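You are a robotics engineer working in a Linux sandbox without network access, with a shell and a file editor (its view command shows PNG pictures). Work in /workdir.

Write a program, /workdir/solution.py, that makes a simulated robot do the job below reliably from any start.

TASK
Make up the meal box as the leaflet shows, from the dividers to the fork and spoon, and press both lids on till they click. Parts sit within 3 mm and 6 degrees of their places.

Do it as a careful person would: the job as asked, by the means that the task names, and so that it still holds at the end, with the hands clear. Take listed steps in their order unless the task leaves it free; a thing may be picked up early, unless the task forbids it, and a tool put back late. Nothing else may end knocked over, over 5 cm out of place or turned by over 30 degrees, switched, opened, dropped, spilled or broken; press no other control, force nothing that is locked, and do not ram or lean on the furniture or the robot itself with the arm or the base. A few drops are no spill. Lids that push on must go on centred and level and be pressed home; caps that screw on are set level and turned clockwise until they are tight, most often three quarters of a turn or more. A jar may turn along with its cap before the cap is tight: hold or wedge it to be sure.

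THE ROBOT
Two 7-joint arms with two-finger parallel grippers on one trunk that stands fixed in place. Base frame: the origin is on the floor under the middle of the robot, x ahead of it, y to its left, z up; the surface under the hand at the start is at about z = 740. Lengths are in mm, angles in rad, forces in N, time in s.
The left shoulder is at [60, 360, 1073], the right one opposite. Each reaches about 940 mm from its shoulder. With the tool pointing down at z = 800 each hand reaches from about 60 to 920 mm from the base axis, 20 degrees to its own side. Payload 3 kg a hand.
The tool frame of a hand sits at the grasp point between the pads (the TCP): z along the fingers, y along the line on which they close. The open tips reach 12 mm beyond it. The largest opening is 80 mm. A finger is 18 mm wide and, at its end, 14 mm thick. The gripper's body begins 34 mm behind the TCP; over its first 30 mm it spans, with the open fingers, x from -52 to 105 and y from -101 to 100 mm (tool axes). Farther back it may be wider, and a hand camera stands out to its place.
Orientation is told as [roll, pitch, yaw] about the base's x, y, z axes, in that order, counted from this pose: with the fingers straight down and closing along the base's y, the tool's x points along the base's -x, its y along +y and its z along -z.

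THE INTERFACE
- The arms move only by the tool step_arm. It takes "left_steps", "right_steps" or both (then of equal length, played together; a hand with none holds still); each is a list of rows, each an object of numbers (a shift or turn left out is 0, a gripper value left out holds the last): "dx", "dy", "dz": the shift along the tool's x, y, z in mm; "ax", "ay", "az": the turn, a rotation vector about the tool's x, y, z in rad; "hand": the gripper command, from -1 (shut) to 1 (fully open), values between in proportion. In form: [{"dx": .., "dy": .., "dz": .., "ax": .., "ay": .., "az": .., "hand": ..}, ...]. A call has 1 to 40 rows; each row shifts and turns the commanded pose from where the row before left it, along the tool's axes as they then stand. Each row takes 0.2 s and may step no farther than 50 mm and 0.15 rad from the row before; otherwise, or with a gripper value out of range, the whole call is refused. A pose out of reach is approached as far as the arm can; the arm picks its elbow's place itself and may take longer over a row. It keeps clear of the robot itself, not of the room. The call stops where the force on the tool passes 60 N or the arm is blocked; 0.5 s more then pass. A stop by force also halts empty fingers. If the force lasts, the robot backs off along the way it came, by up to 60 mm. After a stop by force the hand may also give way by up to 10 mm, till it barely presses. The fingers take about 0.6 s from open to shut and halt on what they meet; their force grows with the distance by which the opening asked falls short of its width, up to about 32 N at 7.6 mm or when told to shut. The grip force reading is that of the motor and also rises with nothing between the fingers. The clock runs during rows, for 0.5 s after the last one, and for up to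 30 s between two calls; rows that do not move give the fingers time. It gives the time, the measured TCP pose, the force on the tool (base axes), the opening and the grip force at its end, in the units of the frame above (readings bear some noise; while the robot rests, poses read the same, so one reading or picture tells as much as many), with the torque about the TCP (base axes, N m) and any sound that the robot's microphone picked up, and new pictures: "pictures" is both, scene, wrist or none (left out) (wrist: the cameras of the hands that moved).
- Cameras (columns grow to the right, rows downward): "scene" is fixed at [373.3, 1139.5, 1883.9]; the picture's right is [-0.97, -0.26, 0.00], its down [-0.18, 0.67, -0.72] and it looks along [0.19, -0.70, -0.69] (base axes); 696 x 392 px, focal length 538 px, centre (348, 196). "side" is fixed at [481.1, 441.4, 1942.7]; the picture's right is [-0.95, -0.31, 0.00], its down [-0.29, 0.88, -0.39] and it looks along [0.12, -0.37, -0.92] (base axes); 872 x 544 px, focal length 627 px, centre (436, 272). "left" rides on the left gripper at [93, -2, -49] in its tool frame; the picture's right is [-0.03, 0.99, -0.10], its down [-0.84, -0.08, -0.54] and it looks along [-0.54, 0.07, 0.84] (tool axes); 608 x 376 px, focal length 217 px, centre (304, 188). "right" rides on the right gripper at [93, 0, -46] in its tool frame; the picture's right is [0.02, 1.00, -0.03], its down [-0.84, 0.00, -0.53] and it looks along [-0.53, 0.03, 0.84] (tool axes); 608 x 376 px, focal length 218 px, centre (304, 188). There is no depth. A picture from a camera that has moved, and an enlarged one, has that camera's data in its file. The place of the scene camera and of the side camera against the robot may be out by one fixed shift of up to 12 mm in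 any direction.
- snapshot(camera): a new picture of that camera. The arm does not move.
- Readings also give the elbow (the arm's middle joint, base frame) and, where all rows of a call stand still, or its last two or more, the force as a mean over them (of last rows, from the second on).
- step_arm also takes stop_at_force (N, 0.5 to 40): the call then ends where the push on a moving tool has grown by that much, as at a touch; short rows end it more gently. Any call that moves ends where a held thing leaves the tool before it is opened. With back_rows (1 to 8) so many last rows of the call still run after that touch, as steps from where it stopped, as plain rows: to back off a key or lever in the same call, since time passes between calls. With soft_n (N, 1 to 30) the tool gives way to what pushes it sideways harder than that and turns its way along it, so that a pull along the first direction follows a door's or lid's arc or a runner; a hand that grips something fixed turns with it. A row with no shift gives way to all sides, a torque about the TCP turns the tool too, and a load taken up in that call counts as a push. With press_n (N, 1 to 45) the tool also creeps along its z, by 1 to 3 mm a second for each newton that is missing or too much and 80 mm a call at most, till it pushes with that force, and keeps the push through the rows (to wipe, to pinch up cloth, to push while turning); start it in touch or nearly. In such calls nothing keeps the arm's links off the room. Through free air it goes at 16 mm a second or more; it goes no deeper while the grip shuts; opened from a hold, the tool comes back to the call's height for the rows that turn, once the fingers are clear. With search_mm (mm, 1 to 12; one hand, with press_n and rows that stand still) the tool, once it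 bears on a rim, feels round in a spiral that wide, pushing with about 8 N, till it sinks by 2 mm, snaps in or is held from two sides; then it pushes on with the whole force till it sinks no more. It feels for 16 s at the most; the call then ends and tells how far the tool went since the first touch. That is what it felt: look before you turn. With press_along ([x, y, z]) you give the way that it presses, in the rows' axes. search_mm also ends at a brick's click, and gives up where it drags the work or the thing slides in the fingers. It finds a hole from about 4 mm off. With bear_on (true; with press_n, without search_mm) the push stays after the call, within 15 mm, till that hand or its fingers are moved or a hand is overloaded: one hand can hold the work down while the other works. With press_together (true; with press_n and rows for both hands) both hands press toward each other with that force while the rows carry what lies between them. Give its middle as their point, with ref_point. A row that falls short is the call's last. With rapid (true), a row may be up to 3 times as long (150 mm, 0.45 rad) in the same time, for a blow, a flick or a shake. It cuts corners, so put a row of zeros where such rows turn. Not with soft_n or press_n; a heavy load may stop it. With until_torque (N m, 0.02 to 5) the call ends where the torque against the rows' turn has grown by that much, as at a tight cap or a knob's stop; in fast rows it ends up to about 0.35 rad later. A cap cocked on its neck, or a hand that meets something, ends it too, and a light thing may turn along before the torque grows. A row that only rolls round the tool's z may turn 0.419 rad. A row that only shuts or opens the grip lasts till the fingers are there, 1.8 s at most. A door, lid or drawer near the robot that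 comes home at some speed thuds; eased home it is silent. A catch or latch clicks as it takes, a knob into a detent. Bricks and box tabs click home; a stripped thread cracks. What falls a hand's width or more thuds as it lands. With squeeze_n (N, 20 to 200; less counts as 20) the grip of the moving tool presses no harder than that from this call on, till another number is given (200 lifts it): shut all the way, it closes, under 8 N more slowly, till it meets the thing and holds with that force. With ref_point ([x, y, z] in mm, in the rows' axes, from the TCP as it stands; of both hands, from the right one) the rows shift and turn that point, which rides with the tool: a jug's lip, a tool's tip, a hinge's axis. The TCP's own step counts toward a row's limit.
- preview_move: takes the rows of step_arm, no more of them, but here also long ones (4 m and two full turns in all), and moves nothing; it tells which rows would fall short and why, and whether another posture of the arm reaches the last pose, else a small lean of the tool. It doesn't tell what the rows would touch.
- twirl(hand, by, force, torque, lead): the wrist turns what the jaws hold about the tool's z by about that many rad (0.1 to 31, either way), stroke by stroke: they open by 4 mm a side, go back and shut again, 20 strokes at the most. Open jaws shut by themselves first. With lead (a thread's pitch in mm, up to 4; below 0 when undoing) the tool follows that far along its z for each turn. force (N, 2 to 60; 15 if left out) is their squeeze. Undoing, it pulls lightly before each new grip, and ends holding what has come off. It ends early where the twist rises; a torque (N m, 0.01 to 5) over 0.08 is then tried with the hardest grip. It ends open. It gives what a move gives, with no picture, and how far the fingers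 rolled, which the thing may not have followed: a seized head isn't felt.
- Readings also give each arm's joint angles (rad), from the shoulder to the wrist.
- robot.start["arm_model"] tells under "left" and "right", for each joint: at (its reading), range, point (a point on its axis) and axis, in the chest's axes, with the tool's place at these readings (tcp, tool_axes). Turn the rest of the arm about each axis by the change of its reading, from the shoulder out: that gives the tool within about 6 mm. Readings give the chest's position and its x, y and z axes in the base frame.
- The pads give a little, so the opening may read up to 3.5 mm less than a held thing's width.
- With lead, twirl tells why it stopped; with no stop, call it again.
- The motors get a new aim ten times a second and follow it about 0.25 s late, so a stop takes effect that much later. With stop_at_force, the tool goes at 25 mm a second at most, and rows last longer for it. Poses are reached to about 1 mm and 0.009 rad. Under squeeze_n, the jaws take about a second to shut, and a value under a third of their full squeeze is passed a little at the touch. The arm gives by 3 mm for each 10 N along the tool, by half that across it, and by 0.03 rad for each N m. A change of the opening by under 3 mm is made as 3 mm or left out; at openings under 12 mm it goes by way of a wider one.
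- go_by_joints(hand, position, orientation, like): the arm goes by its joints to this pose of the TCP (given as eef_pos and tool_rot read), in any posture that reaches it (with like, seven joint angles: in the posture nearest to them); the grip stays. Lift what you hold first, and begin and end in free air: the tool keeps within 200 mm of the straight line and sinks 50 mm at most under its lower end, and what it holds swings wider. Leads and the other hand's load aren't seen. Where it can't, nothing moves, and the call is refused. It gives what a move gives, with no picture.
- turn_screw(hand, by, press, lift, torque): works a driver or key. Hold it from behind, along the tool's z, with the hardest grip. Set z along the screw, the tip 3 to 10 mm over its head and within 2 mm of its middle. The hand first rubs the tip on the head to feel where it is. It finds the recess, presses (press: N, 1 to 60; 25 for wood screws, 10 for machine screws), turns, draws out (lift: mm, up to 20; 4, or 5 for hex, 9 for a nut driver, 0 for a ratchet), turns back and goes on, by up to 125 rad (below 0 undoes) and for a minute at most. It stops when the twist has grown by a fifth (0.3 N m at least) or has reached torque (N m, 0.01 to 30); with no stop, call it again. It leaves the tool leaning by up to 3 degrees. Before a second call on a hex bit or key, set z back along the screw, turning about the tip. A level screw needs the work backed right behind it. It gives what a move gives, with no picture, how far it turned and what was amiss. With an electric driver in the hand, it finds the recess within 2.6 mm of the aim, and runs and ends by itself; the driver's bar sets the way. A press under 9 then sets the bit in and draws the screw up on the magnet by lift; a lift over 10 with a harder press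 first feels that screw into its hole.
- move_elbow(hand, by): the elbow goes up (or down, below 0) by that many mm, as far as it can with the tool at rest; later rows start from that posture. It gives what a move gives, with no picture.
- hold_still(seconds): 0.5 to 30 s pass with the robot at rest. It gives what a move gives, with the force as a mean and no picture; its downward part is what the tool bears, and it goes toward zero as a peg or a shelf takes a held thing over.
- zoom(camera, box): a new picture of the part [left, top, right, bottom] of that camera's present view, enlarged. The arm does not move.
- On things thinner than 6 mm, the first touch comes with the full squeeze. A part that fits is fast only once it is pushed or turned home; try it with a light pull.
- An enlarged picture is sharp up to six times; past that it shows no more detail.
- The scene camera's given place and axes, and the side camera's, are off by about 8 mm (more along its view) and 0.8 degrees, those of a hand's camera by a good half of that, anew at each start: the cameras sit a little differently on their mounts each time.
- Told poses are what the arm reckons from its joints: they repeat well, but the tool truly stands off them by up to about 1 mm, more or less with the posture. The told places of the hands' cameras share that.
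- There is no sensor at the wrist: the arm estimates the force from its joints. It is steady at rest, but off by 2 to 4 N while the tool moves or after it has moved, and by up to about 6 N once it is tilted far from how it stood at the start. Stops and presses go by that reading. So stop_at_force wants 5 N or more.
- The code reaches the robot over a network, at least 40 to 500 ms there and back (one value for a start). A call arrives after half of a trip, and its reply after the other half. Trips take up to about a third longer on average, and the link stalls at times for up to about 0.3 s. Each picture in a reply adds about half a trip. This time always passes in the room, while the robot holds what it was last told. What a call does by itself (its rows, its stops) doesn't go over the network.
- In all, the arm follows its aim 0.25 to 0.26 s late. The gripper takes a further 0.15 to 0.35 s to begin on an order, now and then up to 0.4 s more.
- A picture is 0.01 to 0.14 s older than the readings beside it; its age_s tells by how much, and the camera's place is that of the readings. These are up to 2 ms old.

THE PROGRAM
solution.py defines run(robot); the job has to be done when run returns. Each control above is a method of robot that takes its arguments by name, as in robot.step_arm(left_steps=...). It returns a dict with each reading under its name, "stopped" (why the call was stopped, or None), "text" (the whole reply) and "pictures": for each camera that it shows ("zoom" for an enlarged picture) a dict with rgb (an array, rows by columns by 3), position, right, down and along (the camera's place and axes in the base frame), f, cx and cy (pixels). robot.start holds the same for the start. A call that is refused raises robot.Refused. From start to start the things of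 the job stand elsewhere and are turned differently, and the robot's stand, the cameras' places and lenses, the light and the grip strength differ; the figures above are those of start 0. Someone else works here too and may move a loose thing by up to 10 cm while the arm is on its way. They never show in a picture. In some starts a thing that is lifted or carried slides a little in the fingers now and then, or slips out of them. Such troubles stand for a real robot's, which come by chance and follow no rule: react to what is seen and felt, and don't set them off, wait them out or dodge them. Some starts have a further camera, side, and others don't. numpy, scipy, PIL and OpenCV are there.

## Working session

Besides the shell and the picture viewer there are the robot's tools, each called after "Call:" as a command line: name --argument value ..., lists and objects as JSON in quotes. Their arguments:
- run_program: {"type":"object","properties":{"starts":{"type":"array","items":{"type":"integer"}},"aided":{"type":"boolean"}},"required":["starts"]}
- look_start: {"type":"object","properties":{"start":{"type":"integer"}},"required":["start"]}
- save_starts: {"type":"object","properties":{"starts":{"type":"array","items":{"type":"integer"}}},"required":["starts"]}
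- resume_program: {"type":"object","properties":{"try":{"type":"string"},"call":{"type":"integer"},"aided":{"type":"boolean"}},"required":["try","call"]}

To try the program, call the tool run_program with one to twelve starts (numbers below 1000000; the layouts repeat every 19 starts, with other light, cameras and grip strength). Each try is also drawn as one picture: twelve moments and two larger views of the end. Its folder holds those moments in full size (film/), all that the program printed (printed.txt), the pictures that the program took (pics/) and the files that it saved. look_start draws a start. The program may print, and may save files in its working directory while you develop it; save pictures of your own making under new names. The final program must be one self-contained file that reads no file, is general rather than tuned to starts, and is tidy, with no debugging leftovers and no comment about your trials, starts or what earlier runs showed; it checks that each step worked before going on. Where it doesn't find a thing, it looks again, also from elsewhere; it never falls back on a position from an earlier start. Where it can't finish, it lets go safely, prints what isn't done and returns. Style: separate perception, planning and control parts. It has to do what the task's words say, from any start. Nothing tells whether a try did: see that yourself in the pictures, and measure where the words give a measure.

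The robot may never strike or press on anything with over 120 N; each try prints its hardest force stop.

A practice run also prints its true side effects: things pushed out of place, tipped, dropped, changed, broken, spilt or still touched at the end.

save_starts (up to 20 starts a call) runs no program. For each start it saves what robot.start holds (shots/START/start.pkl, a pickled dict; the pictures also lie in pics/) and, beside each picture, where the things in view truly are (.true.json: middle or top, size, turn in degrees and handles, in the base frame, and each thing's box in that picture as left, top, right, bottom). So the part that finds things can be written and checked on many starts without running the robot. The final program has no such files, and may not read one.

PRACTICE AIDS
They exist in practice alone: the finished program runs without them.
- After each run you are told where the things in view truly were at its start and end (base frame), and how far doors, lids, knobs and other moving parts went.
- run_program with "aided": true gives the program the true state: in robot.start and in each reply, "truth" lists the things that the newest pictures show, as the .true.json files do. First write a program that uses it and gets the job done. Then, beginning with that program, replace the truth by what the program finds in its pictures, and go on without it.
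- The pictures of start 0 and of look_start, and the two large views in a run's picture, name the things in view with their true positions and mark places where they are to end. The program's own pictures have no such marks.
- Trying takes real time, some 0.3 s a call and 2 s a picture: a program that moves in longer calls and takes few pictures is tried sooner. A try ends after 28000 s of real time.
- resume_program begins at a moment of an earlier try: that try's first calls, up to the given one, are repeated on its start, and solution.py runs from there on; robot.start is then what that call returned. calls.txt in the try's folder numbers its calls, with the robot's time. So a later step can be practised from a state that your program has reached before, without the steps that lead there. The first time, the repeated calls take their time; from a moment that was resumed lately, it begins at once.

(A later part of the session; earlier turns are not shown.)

```bash
cd /workdir && sed -n 1,330p src/20_perception.py
```

```text
# ======================================================================================
# Perception: things, pictures, and fitting the one to the other
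# ======================================================================================

@dataclass(eq=False)
class Thing:
    kind: Kind
    pose: np.ndarray                    # in the base frame, or in the tool frame of its holder
    scale: float = 1.0
    holder: str = None
    lost: bool = False                  # whether it has left this pose and has to be searched for

    def frame(self, tools=None):
        """Takes nominal shape points to the base frame."""
        parent = tools[self.holder] if self.holder else np.eye(4)
        return parent @ self.pose @ np.diag([self.scale] * 3 + [1.0])

    @property
    def middle(self):
        return apply(self.pose, self.scale * (self.kind.body.low + self.kind.body.high) / 2)

    @property
    def radius(self):
        return self.scale * norm(self.kind.body.high - self.kind.body.low) / 2

    @property
    def skin(self):
        return apply(self.pose, self.scale * self.kind.body.skin)


def hand_things(hand, gap):
    fingers = [Thing(FINGER, turn(Z * angle) @ shift(y=gap / 2), holder=hand) for angle in (0, np.pi)]
    return fingers + [Thing(PALM, np.eye(4), holder=hand)]


@dataclass(eq=False)
class Mount:
    """Where a hand's camera sits in its tool frame: as told, and the error found by calibration."""
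    told: np.ndarray
    error: np.ndarray = field(default_factory=lambda: np.zeros(6))

    @property
    def pose(self):
        return self.told @ nudge(self.error)


@dataclass(eq=False)
class View:
    """A picture from a hand's camera, with the state of both hands when it was taken."""
    rgb: np.ndarray
    focal: float
    centre: np.ndarray
    hand: str
    mount: Mount
    tools: dict
    gaps: dict

    @property
    def camera(self):
        return self.tools[self.hand] @ self.mount.pose

    @property
    def hands(self):
        return [thing for hand, gap in self.gaps.items() for thing in hand_things(hand, gap)]

    @property
    def fingers(self):
        return hand_things(self.hand, self.gaps[self.hand])[:2]

    def pixels(self, points):
        """Where points given in the camera's frame fall in the picture."""
        return self.centre + self.focal * points[:, :2] / points[:, 2:]

    def shows(self, pixels, margin=5):
        return ((pixels > margin) & (pixels < np.array(self.rgb.shape[1::-1]) - 1 - margin)).all(1)

    def uncovered(self, things):
        """A mask of the pixels that neither the hands nor these things cover."""
        mask = np.ones(self.rgb.shape[:2], np.uint8)
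        for thing in self.hands + list(things):
            to_camera = inv(self.camera) @ thing.frame(self.tools)
            for piece in (thing.kind.opaque or thing.kind.body).pieces:
                corners = in_front(apply(to_camera, piece))
                if len(corners) and not (thing.kind is PALM and thing.holder == self.hand and piece[:, 0].min() > 0):
                    cv2.fillConvexPoly(mask, cv2.convexHull(self.pixels(corners).astype(np.int32)), 0)
        return cv2.erode(mask, np.ones((5, 5), np.uint8))


def in_front(corners, depth=8.0):
    """The part of a convex piece that lies before the camera."""
    front, back = corners[corners[:, 2] >= depth], corners[corners[:, 2] < depth]
    if not len(front) or not len(back):
        return front
    t = (front[:, None, 2:] - depth) / (front[:, None, 2:] - back[None, :, 2:])
    return np.vstack([front, (front[:, None] * (1 - t) + back[None] * t).reshape(-1, 3)])


# ---- Colours and the first search ----------------------------------------------------

def colour_maps(view):
    """How much each pixel has each colour, judged against the table as the picture shows it."""
    logs = np.log(cv2.GaussianBlur(view.rgb.astype(np.float32), (0, 0), 0.6) + 8)
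    sample = logs[::4, ::4].reshape(-1, 3)
    sample = sample[sample[:, 2] >= np.percentile(sample[:, 2], 60)]
    logs -= np.median(sample, axis=0)
    light, u, v = logs.mean(2), logs[..., 0] - logs[..., 1], logs[..., 1] - logs[..., 2]
    grey = ramp(np.abs(u + v), 0.32, 0.16)
    detail = np.abs(light - cv2.GaussianBlur(light, (0, 0), 2))
    rough = cv2.medianBlur(cv2.blur(detail, (3, 3)), 5)
    return {
        "red": ramp(u - 0.25 * np.maximum(v, 0), 0.35, 0.55) * ramp(logs[..., 0], -1.5, -1.1),
        "orange": ramp(u + v, 0.55, 0.8) * ramp(v, 0.15, 0.3) * ramp(u, 0.25, 0.38),
        "green": ramp(v - u, 0.35, 0.65) * ramp(-u, 0.05, 0.2),
        "dark": ramp(-light, 0.4, 0.8) * ramp(u + v, 0.35, 0.2) * ramp(-u, 0.3, 0.15),
        "sauce": ramp(-light, 0.8, 1.4) * ramp(-logs[..., 0], 0.7, 1.1),
        "rice": grey * ramp(light, -0.6, -0.3) * (ramp(light, -0.1, 0.3) + ramp(rough, 0.012, 0.035)) / 2,
        "stew": ramp(u + v, 0.2, 0.4) * ramp(u, -0.1, 0.05) * ramp(rough, 0.025, 0.06),
        "print": ramp(-light, -0.1, 0.8),
        "light": np.clip(light, -1.5, 0.3),
        "board": ramp(u + v, 0.12, 0.25),
    }


def level_map(views, images, masks, corner, shape, grain):
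    """The mean of the views' images on a level grid, and how well each cell is seen."""
    total, seen = np.zeros((2, *shape), np.float32)
    for view, image, mask in zip(views, images, masks):
        lens = np.array([[view.focal, 0, view.centre[0]], [0, view.focal, view.centre[1]], [0, 0, 1]])
        mapping = lens @ inv(view.camera)[:3] @ np.c_[np.r_[Y * grain, 0], np.r_[X * grain, 0], np.r_[corner, 1]]
        depth = np.add.outer(mapping[2, 1] * np.arange(shape[0], dtype=np.float32),
                             mapping[2, 0] * np.arange(shape[1], dtype=np.float32) + mapping[2, 2])
        value, weight = (cv2.warpPerspective(layer, mapping, shape[::-1], flags=cv2.WARP_INVERSE_MAP | cv2.INTER_LINEAR)
                         for layer in (image, mask))
        weight = weight * (depth > 30) / (1 + (depth / 400) ** 2)
        total += weight * value
        seen += weight
    return total / np.maximum(seen, 1e-6), seen


def spot(kind, scale, views, window, feet, known=(), count=3):
    """Likely places of a kind on each of its faces, best first. Window: x and y ranges; feet: the range of its foot's z."""
    pattern, grain = kind.pattern, kind.pattern.grain
    probes = np.vstack([pattern.on, pattern.off]) * scale
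    weights = np.r_[np.full(len(pattern.on), 1 / len(pattern.on)), np.full(len(pattern.off), -1 / len(pattern.off))]
    span = norm(probes[:, :2], axis=1).max()
    yaws = np.arange(0, 2 * np.pi / kind.folds, 1.5 * grain / span) if kind.folds else [0.0]
    heights = np.concatenate([apply(face, probes)[:, 2] for face in kind.faces])
    pad = 2 * span + 20
    corner = np.array([window[0][0] - pad, window[1][0] - pad, feet[0] + heights.min() - grain])
    size = (np.array([window[0][1] + pad, window[1][1] + pad, feet[1] + heights.max() + 3 * grain]) - corner) / grain
    size = tuple(int(n) for n in size)
    images, masks = [colour_maps(view)[pattern.colour] for view in views], [view.uncovered(known) for view in views]
    levels = [level_map(views, images, masks, corner + Z * grain * k, size[:2], grain) for k in range(size[2])]
    volume = np.stack([(mean * seen + 0.05) / (seen + 0.15) for mean, seen in levels], -1)
    strides = np.array([size[1] * size[2], size[2], 1])
    edge = int(pad / grain)
    places = []
    for face in kind.faces:
        anchor = apply(face, probes[0])
        low, high = ((np.array(feet) + anchor[2] - corner[2]) / grain).round().astype(int)
        cells = np.argwhere(volume[edge:-edge, edge:-edge, low:high + 1] > 0.35) + (edge, edge, low)
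        turns = [turn(Z * yaw) @ shift(*-anchor) @ face for yaw in yaws]
        offsets = [(apply(pose, probes) / grain).round().astype(int) @ strides for pose in turns]
        scores = np.array([volume.ravel()[(cells @ strides)[:, None] + offset] @ weights for offset in offsets])
        found = []
        for cell in np.argsort(-scores.max(0))[:400]:
            best = scores[:, cell].argmax()
            thing = Thing(kind, shift(*(corner + grain * cells[cell])) @ turns[best], scale)
            if len(found) < count and all(norm(thing.middle - other.middle) > 25 for _, other in found):
                found.append((scores[best, cell], thing))
        places += found
    return sorted(places, key=lambda place: -place[0])


# ---- Outlines and their fit ----------------------------------------------------------

# For each tone: what is added to red, green and blue before taking their logarithms, and its measure from these.
TONES = {"dark": (100, lambda r, g, b: -0.67 * (r + g + b)),
         "light": (10, lambda r, g, b: 0.33 * (r + g + b)),
         "shade": (10, lambda r, g, b: -0.5 * (r + g)),
         "red": (10, lambda r, g, b: np.maximum(r - g, 0)),
         "orange": (10, lambda r, g, b: np.maximum(np.minimum(1.5 * (r - g), g - b), 0.2)),
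         "green": (10, lambda r, g, b: np.maximum(g - np.maximum(r, b), -0.03)),
         "white": (10, lambda r, g, b: 0.5 * g + 0.8 * b),
         "yellow": (10, lambda r, g, b: 0.2 * r + 1.1 * g - 0.8 * b),
         "any": (10, lambda r, g, b: 0.3 * g + b - 0.4 * r)}
# The things before which an outline of a tone does not stand out.
CAMOUFLAGE = {"dark": (POT, LID, FINGER), "red": DIVIDERS, "orange": (STEW,), "green": CUTLERY}


def silhouette(view, pieces, overlap, spacing=5.0):
    """Points along the outline of convex pieces (camera frame), and its outward normals in the picture."""
    starts, ends, first = [], [], [0]
    for corners in filter(len, map(in_front, pieces)):
        ring = corners[cv2.convexHull(view.pixels(corners).astype(np.float32), returnPoints=False)[:, 0]]
        starts.append(ring)
        ends.append(np.roll(ring, -1, axis=0))
        first.append(first[-1] + len(ring))
    if not starts:
        return np.zeros((0, 3)), np.zeros((0, 2))
    a, b = np.vstack(starts), np.vstack(ends)
    sides = view.pixels(b) - view.pixels(a)
    lengths = norm(sides, axis=1) + 1e-9
    normals = sides[:, ::-1] * (1, -1) / lengths[:, None]
    run = np.r_[0, np.cumsum(lengths)]
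    stations = np.arange(spacing / 2, run[-1], spacing)
    side = np.searchsorted(run, stations) - 1
    t = (stations - run[side]) / lengths[side]
    t = (t * a[side, 2] / (t * a[side, 2] + (1 - t) * b[side, 2]))[:, None]
    points = a[side] * (1 - t) + b[side] * t
    keep = view.shows(view.pixels(points))
    points, side = points[keep], side[keep]
    beside = view.pixels(points) + normals[side] * (-0.01 if overlap else 1.5)
    outside = np.maximum.reduceat(beside @ normals.T - (view.pixels(a) * normals).sum(1), first[:-1], axis=1) > 0
    keep = ~outside.any(1) if overlap else outside.all(1)
    return points[keep], normals[side[keep]]


def unhidden(view, points, tone, others):
    """Which outline points (camera frame) are neither hidden by another thing nor camouflaged."""
    clear = np.ones(len(points), bool)
    rays = points / norm(points, axis=1, keepdims=True)
    camera = view.camera
    for other in others:
        to_other = inv(other.frame(view.tools)) @ camera
        body = other.kind.opaque or other.kind.body
        middle = apply(inv(to_other), (body.low + body.high) / 2)
        near = clear & (middle @ middle - (rays @ middle) ** 2 < (other.radius + 2) ** 2)
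        if near.any():
            ends = points[near] + rays[near] * (300 if other.kind in CAMOUFLAGE.get(tone, ()) else -3)
            clear[near] = ~body.hides(to_other[:3, 3], apply(to_other, ends), 0.8)
    return clear


def find_edges(view, pixels, normals, tone, reach):
    """How far along each normal the tone falls off, and by how much."""
    steps = np.arange(-reach - 3, reach + 4.0)
    profile = 0.0
    for aside in (-1.5, 0, 1.5):
        at = pixels[:, None] + steps[:, None] * normals[:, None] + aside * (normals[:, ::-1] * (-1, 1))[:, None]
        profile = profile + cv2.remap(view.rgb, at.astype(np.float32), None, cv2.INTER_LINEAR,
                                      borderMode=cv2.BORDER_REPLICATE) / 3
    offset, measure = TONES[tone]
    level = measure(*np.moveaxis(np.log(profile + offset), -1, 0))
    drop = (level[:, 1:-5] + level[:, 2:-4] - level[:, 4:-2] - level[:, 5:-1]) / 2
    if tone == "any":
        drop = np.minimum(np.abs(drop), 0.2 + 0.1 * np.abs(drop))
    rows = np.arange(len(pixels))
    best = np.argmax(drop * np.exp(-0.5 * (steps[3:-3] / reach) ** 2), axis=1)
    window = profile[rows[:, None], best[:, None] + np.arange(7)]
    slope = np.maximum((np.diff(window, axis=1) * (window[:, 5] - window[:, 1])[:, None]).sum(2), 0) ** 2 + 1e-9
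    return steps[3:-3][best] + slope @ (np.arange(6) - 2.5) / slope.sum(1), drop[rows, best]


@dataclass
class Match:
    """A thing's visible outline in one view, against the edges found near it."""
    points: np.ndarray
    normals: np.ndarray
    offsets: np.ndarray
    weights: np.ndarray
    hits: np.ndarray


def match(view, thing, others, reach, drift=np.zeros(3)):
    """Looks for the thing's edges up to reach mm from where they should be."""
    to_camera = shift(*drift) @ inv(view.camera) @ thing.frame(view.tools)
    hands = [h for h in view.hands if h.holder != view.hand or FINGER is h.kind is not thing.kind]
    others = [other for other in others if other is not thing] + hands
    found = [(np.zeros((0, 3)), np.zeros((0, 2)), np.zeros(0), np.zeros(0), np.zeros(0, bool))]
    for outline in thing.kind.outlines:
        points, normals = silhouette(view, [apply(to_camera, piece) for piece in outline.pieces], outline.overlap)
        clear = unhidden(view, points, outline.tone, others)
        if clear.sum() < 3:
            continue
        points, normals = points[clear], normals[clear]
        per_mm = view.focal / np.median(points[:, 2])
        span = int(np.clip(reach * per_mm, 2, 90))
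        offsets, drop = find_edges(view, view.pixels(points), normals, outline.tone, span)
        weights = ramp(drop, 0.06, 0.26) / (1 + (offsets / (0.25 * span + 0.2)) ** 2) ** 2 / (1 + 0.4 * span) ** 2
        found.append((points, normals, offsets, weights, (drop > 0.07) & (np.abs(offsets) < max(1.0, 0.6 * per_mm))))
    return Match(*map(np.concatenate, zip(*found)))


def view_drifts(views, holder):
    """For each view, the key and expected size of its camera's shift off the reckoned place.

    Where a held thing is fitted, all is taken as its own arm reckons it, so that only the other arm is off.
    """
    return {view: (view.hand, 0.05 if view.hand == holder else 0.8) if holder else (view, 0.25) for view in views}


def fit(leeways, views, others, reaches, mounts=(), sizing=False, carriers=None):
    """Moves things until their outlines lie on the edges in the views.

    leeways gives each thing's expected error: shifts and turns along its axes, or its holder's; carriers tells which
    things also go along with another of them. The errors of the given camera mounts (for which the fingers serve as
    well) and the things' size can be fitted along with them.
    Returns, for each thing, a row (outline points on an edge, outline points in sight) for each view.
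    """
    drifts = view_drifts(views, next((thing.holder for thing in leeways if thing.holder), None))
    spreads = {**leeways, **{key: [size] * 3 for key, size in drifts.values()},
               **{mount: [3, 3, 8, 0.006, 0.006, 0.006] for mount in mounts}, "size": [0.05 if sizing else 1e-6]}
    limits = np.cumsum([0] + [len(spread) for spread in spreads.values()])
    slots = {key: np.arange(a, b) for key, a, b in zip(spreads, limits, limits[1:])}
    stiffness = 1 / np.concatenate(list(spreads.values())) ** 2
    state = np.zeros(limits[-1])
    for mount in mounts:
        state[slots[mount]] = mount.error
    begun = {thing: (thing.pose, thing.scale) for thing in leeways}
    movers = {thing: [thing] + ([carriers[thing]] if thing in (carriers or ()) else []) for thing in leeways}
    pivots = {t: np.eye(4) if t.holder else shift(*(t.middle - t.pose[:3, 3])) @ t.pose for t in leeways}
    tally = {thing: np.zeros((len(views), 2)) for thing in leeways}
    for reach in reaches:
        normal, pull = np.diag(stiffness), -stiffness * state
        for index, view in enumerate(views):
            drift = drifts[view][0]
            for thing in list(leeways) + (view.fingers if view.mount in mounts else []):
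                found = match(view, thing, others, reach, state[slots[drift]] * (thing.holder != view.hand))
                points, depth = found.points, found.points[:, 2:]
                slope = view.focal / depth * np.c_[found.normals, -(found.normals * points[:, :2] / depth).sum(1)]
                columns = {drift: slope} if thing.holder != view.hand else {}
                if view.mount in mounts:
                    columns[view.mount] = -np.c_[slope, np.cross(points, slope)]
                if thing in leeways:
                    tally[thing][index] = found.hits.sum(), len(points)
                    origin = (inv(view.camera) @ thing.frame(view.tools))[:3, 3]
```

```bash
cd /workdir && sed -n 330,626p src/20_perception.py
```

```text
                    origin = (inv(view.camera) @ thing.frame(view.tools))[:3, 3]
                    columns["size"] = ((points - origin) * slope).sum(1, keepdims=True)
                for mover in movers.get(thing, ()):
                    to_pivot = inv(view.tools.get(mover.holder, np.eye(4)) @ pivots[mover]) @ view.camera
                    levers, turned = apply(to_pivot, points) - state[slots[mover][:3]], slope @ to_pivot[:3, :3].T
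                    columns[mover] = np.c_[turned, np.cross(levers, turned)]
                used, rows = np.concatenate([slots[key] for key in columns]), np.hstack(list(columns.values()))
                normal[np.ix_(used, used)] += rows.T @ (found.weights[:, None] * rows)
                pull[used] += rows.T @ (found.weights * found.offsets)
        state += np.linalg.solve(normal, pull)
        for thing, (pose, scale) in begun.items():
            for mover in movers[thing]:
                pose = pivots[mover] @ nudge(state[slots[mover]]) @ inv(pivots[mover]) @ pose
            thing.pose, thing.scale = pose, scale * (1 + state[-1])
        for mount in mounts:
            mount.error = state[slots[mount]]
    return tally


def quality(tally):
    """The share of an outline that lies on edges; low where little of it is in sight."""
    hits, seen = np.reshape(tally, (-1, 2)).sum(0)
    return hits / (seen + 5)


# ---- What is known of the table ------------------------------------------------------

COARSE = (7, 5, 4, 3, 2, 1.5, 1, 0.7)           # how far from an outline its edges are sought, round by round
FINE = (3, 2, 1.5, 1, 0.7, 0.7)
SURE, LIKELY = 0.85, 0.6                        # the merit from which on a find is believed: at once, at a second look
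PLAY = (1, 1, 0.3, 0.005, 0.005, 0.02)          # the leeway of a part in the box against the box


def leeway(thing):
    """How far the thing's pose may be off: shifts and turns."""
    if thing.holder:
        return 5, 0.1, 5, 0.02, 0.15, 0.02
    if thing.kind is BOX:
        return 10, 10, 1e-3, 1e-6, 1e-6, 0.2
    on_edge = thing.kind in (LONG, SHORT, LID) and tilt(thing.pose) < 0.7
    return 10, 10, 10, 0.015 if on_edge else 0.2, 0.2, 0.2


def refine(thing, views, others, reaches=COARSE):
    return fit({thing: leeway(thing)}, views, others, reaches)[thing]


def refine_from(thing, poses, views, others, enough=0.75, reaches=COARSE):
    """Fits the thing from several first guesses, keeps the best fit and returns its quality."""
    best, best_pose = -1.0, None
    for pose in poses:
        thing.pose = pose
        merit = quality(refine(thing, views, others, reaches))
        if merit > best + 0.02:
            best, best_pose = merit, thing.pose
        if best > enough:
            break
    thing.pose = best_pose
    return best


def refine_lengthwise(thing, views, others):
    """Fits an oblong thing anew from the place along its length that suits the views best; returns the quality."""
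    others = [other for other in others if other is not thing]

    def merit(pose):
        found = [match(view, replace(thing, pose=pose), others, 1.0) for view in views]
        return quality([(each.hits.sum(), len(each.hits)) for each in found])

    length = min(70, thing.kind.body.high[0])
    best = max((thing.pose @ shift(x) for x in np.arange(-length, length, 1.0)), key=merit)
    return refine_from(thing, [thing.pose, best], views, others, enough=1, reaches=FINE[1:])


def align_on_fingers(mount, views):
    """Finds roughly where a camera sits, from its views of its own hand's pads."""
    trials = []
    for guess in grid((0, 4, -4), [0], (0, 9, -9)):
        mount.error = np.r_[guess, 0, 0, 0]
        fit({}, views, [], (8, 5, 3, 3, 2, 1.5, 1), [mount])
        trials.append((sum(match(view, finger, [], 0.7).hits.sum() for view in views for finger in view.fingers), mount.error))
    mount.error = max(trials, key=lambda trial: trial[0])[1]


def tilted_guesses(thing):
    """The thing's pose, and the same as if it lay on a board's edge."""
    angle = min(0.25, 12 / thing.radius)
    axes = [sign * thing.pose[:3, k] for k in (1, 0) if leeway(thing)[3 + k] > 0.1 for sign in (1, -1)]
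    return [thing.pose] + [about(thing.middle, turn(axis * angle)) @ thing.pose for axis in axes]


def beyond_edge(brightness):
    """The cells of a map that lie beyond the table's near edge: the straight line where it gets bright."""
    rows, columns = np.indices(brightness.shape)
    rise = np.clip(np.roll(brightness, -2, axis=0) - np.roll(brightness, 2, axis=0), -0.15, 0.15)
    rise[:2] = rise[-2:] = 0
    best, top = -np.inf, None
    for slope in np.arange(-0.6, 0.6, 0.005):
        line = np.round(rows + slope * columns).astype(int) + columns.max()
        votes = np.bincount(line.ravel(), rise.ravel())
        if votes.max() > best:
            best, top = votes.max(), np.uint8(line > votes.argmax())
    return top


class World:
    """The things on the table, the table's height, and maps of the table top and of the boards on it."""
    WINDOW = ((420, 1060), (-720, 760))
    GRAIN = 2.5

    def __init__(self, table):
        self.table = table
        self.things = []
        self.seated = []                # the parts that have been seen to sit in their places
        self.snags = []                 # where fingertips met something that was not seen
        self.box = self.scale = None
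        self.top = self.boards = np.zeros([int((high - low) / self.GRAIN) for low, high in self.WINDOW], np.uint8)

    def find_box(self, views, feet):
        """Finds the box, and with it the table's height and the set's size; the ring tells its way round."""
        best = 0.4
        guesses = [spot(BOX, scale, views, self.WINDOW, feet, count=1) for scale in (0.94, 1.0, 1.06)]
        for (_, guess), quarter in itertools.product(sum(guesses, []), range(4)):
            box = replace(guess, pose=guess.pose @ turn(Z * quarter * np.pi / 2))
            tally = fit({box: (20, 20, 20, 1e-6, 1e-6, 0.3)}, views, [], (20, 16, 12, 9) + COARSE, sizing=True)
            if quality(tally[box]) > best:
                best, self.box, self.things = quality(tally[box]), box, [box]
                self.table, self.scale = box.pose[2, 3], box.scale
        return self.box

    def calibrate(self, views, mounts):
        """Finds the cameras' true places on the hands, from views of the box and of the fingers."""
        fit({self.box: (20, 20, 20, 1e-6, 1e-6, 0.3)}, views, self.things, (5, 4) + FINE, mounts, sizing=True)
        self.table, self.scale = self.box.pose[2, 3], self.box.scale

    def find_leaflet(self, views):
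        places = spot(LEAFLET, 1.0, views, ((950, 1350), (-600, 600)), (self.table, self.table), self.things, count=1)
        self.things += [leaflet for score, leaflet in places if score > 0.35]

    def identify(self, kind, views, window=WINDOW, apart_from=(), highest=20, least=SURE):
        """The thing of this kind that fits the views best, not counting those known; None if none fits."""
        known = [thing for thing in self.things if thing not in apart_from]
        masked = [thing for thing in known if thing is not self.box or kind.pattern.colour in ("dark", "sauce")]
        best, best_merit = None, least
        for score, thing in spot(kind, self.scale, views, window, (self.table - 1, self.table + highest), masked):
            if score + 1 > best_merit + 0.1:
                merit = score + refine_from(thing, tilted_guesses(thing), views, known)
                if merit > best_merit:
                    best, best_merit = thing, merit
        return best

    def map_ground(self, views):
        ((x0, _), (y0, _)), shape = self.WINDOW, self.top.shape
        masks = [view.uncovered(self.things) for view in views]

        def from_above(colour, height):
            images = [colour_maps(view)[colour] for view in views]
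            mean, seen = level_map(views, images, masks, (x0, y0, self.table + height), shape, self.GRAIN)
            total, weight = (cv2.GaussianBlur(layer, (0, 0), 0.8) + 0.01 * cv2.GaussianBlur(layer, (0, 0), 5)
                             for layer in (mean * seen, seen))
            return total / (weight + 1e-7)

        self.top = beyond_edge(from_above("light", 0))
        self.boards = np.zeros(shape, np.uint8)
        wood = cv2.morphologyEx(np.uint8(from_above("board", BOARD_Z) > 0.5) & self.top, cv2.MORPH_OPEN, np.ones((3, 3)))
        for patch in cv2.findContours(wood, cv2.RETR_EXTERNAL, cv2.CHAIN_APPROX_SIMPLE)[0]:
            if cv2.contourArea(patch) * self.GRAIN ** 2 > 10000:
                cv2.fillConvexPoly(self.boards, cv2.convexHull(patch), 1)

    def cells(self, points):
        """Indices into the maps for points of the base frame."""
        return tuple(np.clip(np.round((points[..., k] - low) / self.GRAIN), 0, (high - low) // self.GRAIN - 1).astype(int)
                     for k, (low, high) in enumerate(self.WINDOW))

    def ground(self, points):
        return self.table + BOARD_Z * self.boards[self.cells(points)]

    def resting_poses(self, thing):
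        """How a thing would lie about where it is: on each of its faces, at each height that the ground may have."""
        heights = [FLOOR * self.scale] if self.in_box(thing) else [0, BOARD_Z]
        middle = apply(inv(thing.pose), thing.middle)
        poses = [at_height(levelled(thing.pose), self.table + height) @ face for face in thing.kind.faces for height in heights]
        return [shift(*(thing.middle - apply(pose, middle))[:2]) @ pose for pose in poses]

    def in_box(self, thing):
        x, y, _ = apply(inv(self.box.frame()), thing.middle)
        return thing is not self.box and not thing.holder and abs(x) < BOX_X and abs(y) < BOX_Y

    def move_box(self, pose, contents=None):
        """Gives the box a new pose; what is in it goes along."""
        change = pose @ inv(self.box.pose)
        for thing in [*(filter(self.in_box, self.things) if contents is None else contents), self.box]:
            thing.pose = change @ thing.pose

    def track_box(self, views):
        """Fits the box, which slides easily, with the large parts in it; returns whether the views bear it out."""
        group = [self.box] + [part for part in self.seated if part.kind in (LONG, RICE, STEW)]
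        others = [thing for thing in self.things if thing not in group]
        best, best_pose = 0.45, None
        for x, y in sorted(itertools.product((0, 8, -8), repeat=2), key=np.count_nonzero):
            change = self.box.pose @ shift(x, y) @ inv(self.box.pose)
            box, *parts = [replace(thing, pose=change @ thing.pose) for thing in group]
            tally = fit({box: leeway(box), **dict.fromkeys(parts, PLAY)}, views, others + [box] + parts, COARSE,
                        carriers=dict.fromkeys(parts, box))
            if quality(list(tally.values())) > best:
                best, best_pose = quality(list(tally.values())), box.pose
            if best > 0.78:
                break
        if best_pose is not None:
            self.move_box(best_pose)
        return best_pose is not None

    def refind(self, thing, views, window=WINDOW, least=SURE):
        """Looks for a thing anew in a window; returns whether it was found."""
        if thing is self.box:
            return self.refind_box(views, window)
        lost = [other for other in self.things if other.lost]
        found = self.identify(thing.kind, views, window, lost, highest=50, least=least)
        if found:
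            thing.pose = found.pose
        return bool(found)

    def refind_box(self, views, window):
        """Looks for the box anew, by its own look or by that of a part in it."""
        before, contents = self.box.pose, list(filter(self.in_box, self.things))
        guesses = [[guess.pose @ turn(Z * quarter * np.pi / 2) for quarter in range(4)]
                   for _, guess in spot(BOX, self.scale, views, window, (self.table, self.table), count=1)]
        for part in (part for part in contents if part.kind in (LONG, RICE, STEW)):
            found = self.identify(part.kind, views, window, contents + [self.box])
            if found:
                guesses.append([found.pose @ turn(Z * angle) @ inv(part.pose) @ before for angle in (0, np.pi)])
        for turns in guesses:
            self.move_box(at_height(levelled(max(turns, key=lambda pose: pose[:3, 0] @ before[:3, 0])), self.table), contents)
            if self.track_box(views):
                return True
        self.move_box(before, contents)
        return False

    def measure(self, thing, views):
        """Fits a lying thing to close views; returns whether each of them bears it out."""
        if thing is self.box:
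            return self.track_box(views)
        before = thing.pose
        guesses = tilted_guesses(thing) + [before @ shift(y=y) for y in (5, -5)] + self.resting_poses(thing)
        merit = refine_from(thing, guesses, views, self.things, enough=0.8)
        if thing.kind in CUTLERY:
            over = about(thing.middle, turn(thing.pose[:3, 0] * np.pi)) @ thing.pose
            merit = refine_from(thing, [thing.pose, over], views, self.things, enough=1)
        if thing.kind in (LONG, SHORT, LID):
            merit = refine_lengthwise(thing, views, self.things)
        tally = refine(thing, views, self.things, FINE[-2:])
        if not views or merit < 0.4 or min(map(quality, tally)) < 0.25:
            thing.pose = before
            return False
        return True

    def measure_load(self, thing, views):
        """Fits a held thing, which may have slid in the fingers; returns whether the views bear it out."""
        before = thing.pose
        slides = sorted(grid((0, 8, -8), (0, 0.15, -0.15, 0.35, -0.35), (0, 6, 12, 18)), key=np.count_nonzero)
        guesses = [shift(x, 0, z) @ turn(Y * pitch) @ before for x, pitch, z in slides]
        merit = refine_from(thing, guesses, views, self.things, enough=0.85)
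        if thing.kind.folds:
            merit = refine_lengthwise(thing, views, self.things)
        if merit < 0.3:
            thing.pose = before
            return False
        return True

    def match_up(self, thing, base, views):
        """Fits a held thing together with what it is to go on; returns the latter's pose as the holder reckons it."""
        group = [self.box] + [part for part in self.seated if part.kind in (LONG, RICE, STEW) or part is base]
        box, *parts = trials = [replace(member) for member in group]
        others = [other for other in self.things if other not in group] + trials
        leeways = {thing: leeway(thing), box: (3, 3, 0.7, 1e-6, 1e-6, 0.05), **dict.fromkeys(parts, PLAY)}
        fit(leeways, views, others, (4,) + FINE, carriers=dict.fromkeys(parts, box))
        return trials[group.index(base)].pose

    def clings(self, thing, view):
        """Whether a thin thing that has just been let go has gone aside with one of the fingers."""
        tool, way = view.tools[view.hand], (view.gaps[view.hand] - WALL) / 2
        trial, others = replace(thing), [other for other in self.things if other is not thing]
        guesses = [shift(*tool[:3, 1] * aside) @ thing.pose for aside in (0, way, -way)]
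        merit = refine_from(trial, guesses, [view], others, enough=1, reaches=FINE[1:])
        return merit > 0.3 and abs(difference(tool, trial.pose @ inv(thing.pose) @ tool)[1]) > way / 2

    def missing(self, view, target):
        """The loose things round a target, itself included, that the view should show and does not."""
        gone = []
        for thing in self.things:
            loose = thing.kind.outlines and not thing.holder and not self.in_box(thing)
            if loose and norm(thing.middle - target.middle) < 130 + thing.radius:
                trial, others = replace(thing), [other for other in self.things if other is not thing]
                tally = refine(trial, [view], others, FINE[1:] if thing is target else COARSE)
                if tally[0, 1] > 20 and quality(tally) < (0.34 if thing is target else 0.2):
                    gone.append(thing)
        return gone
```

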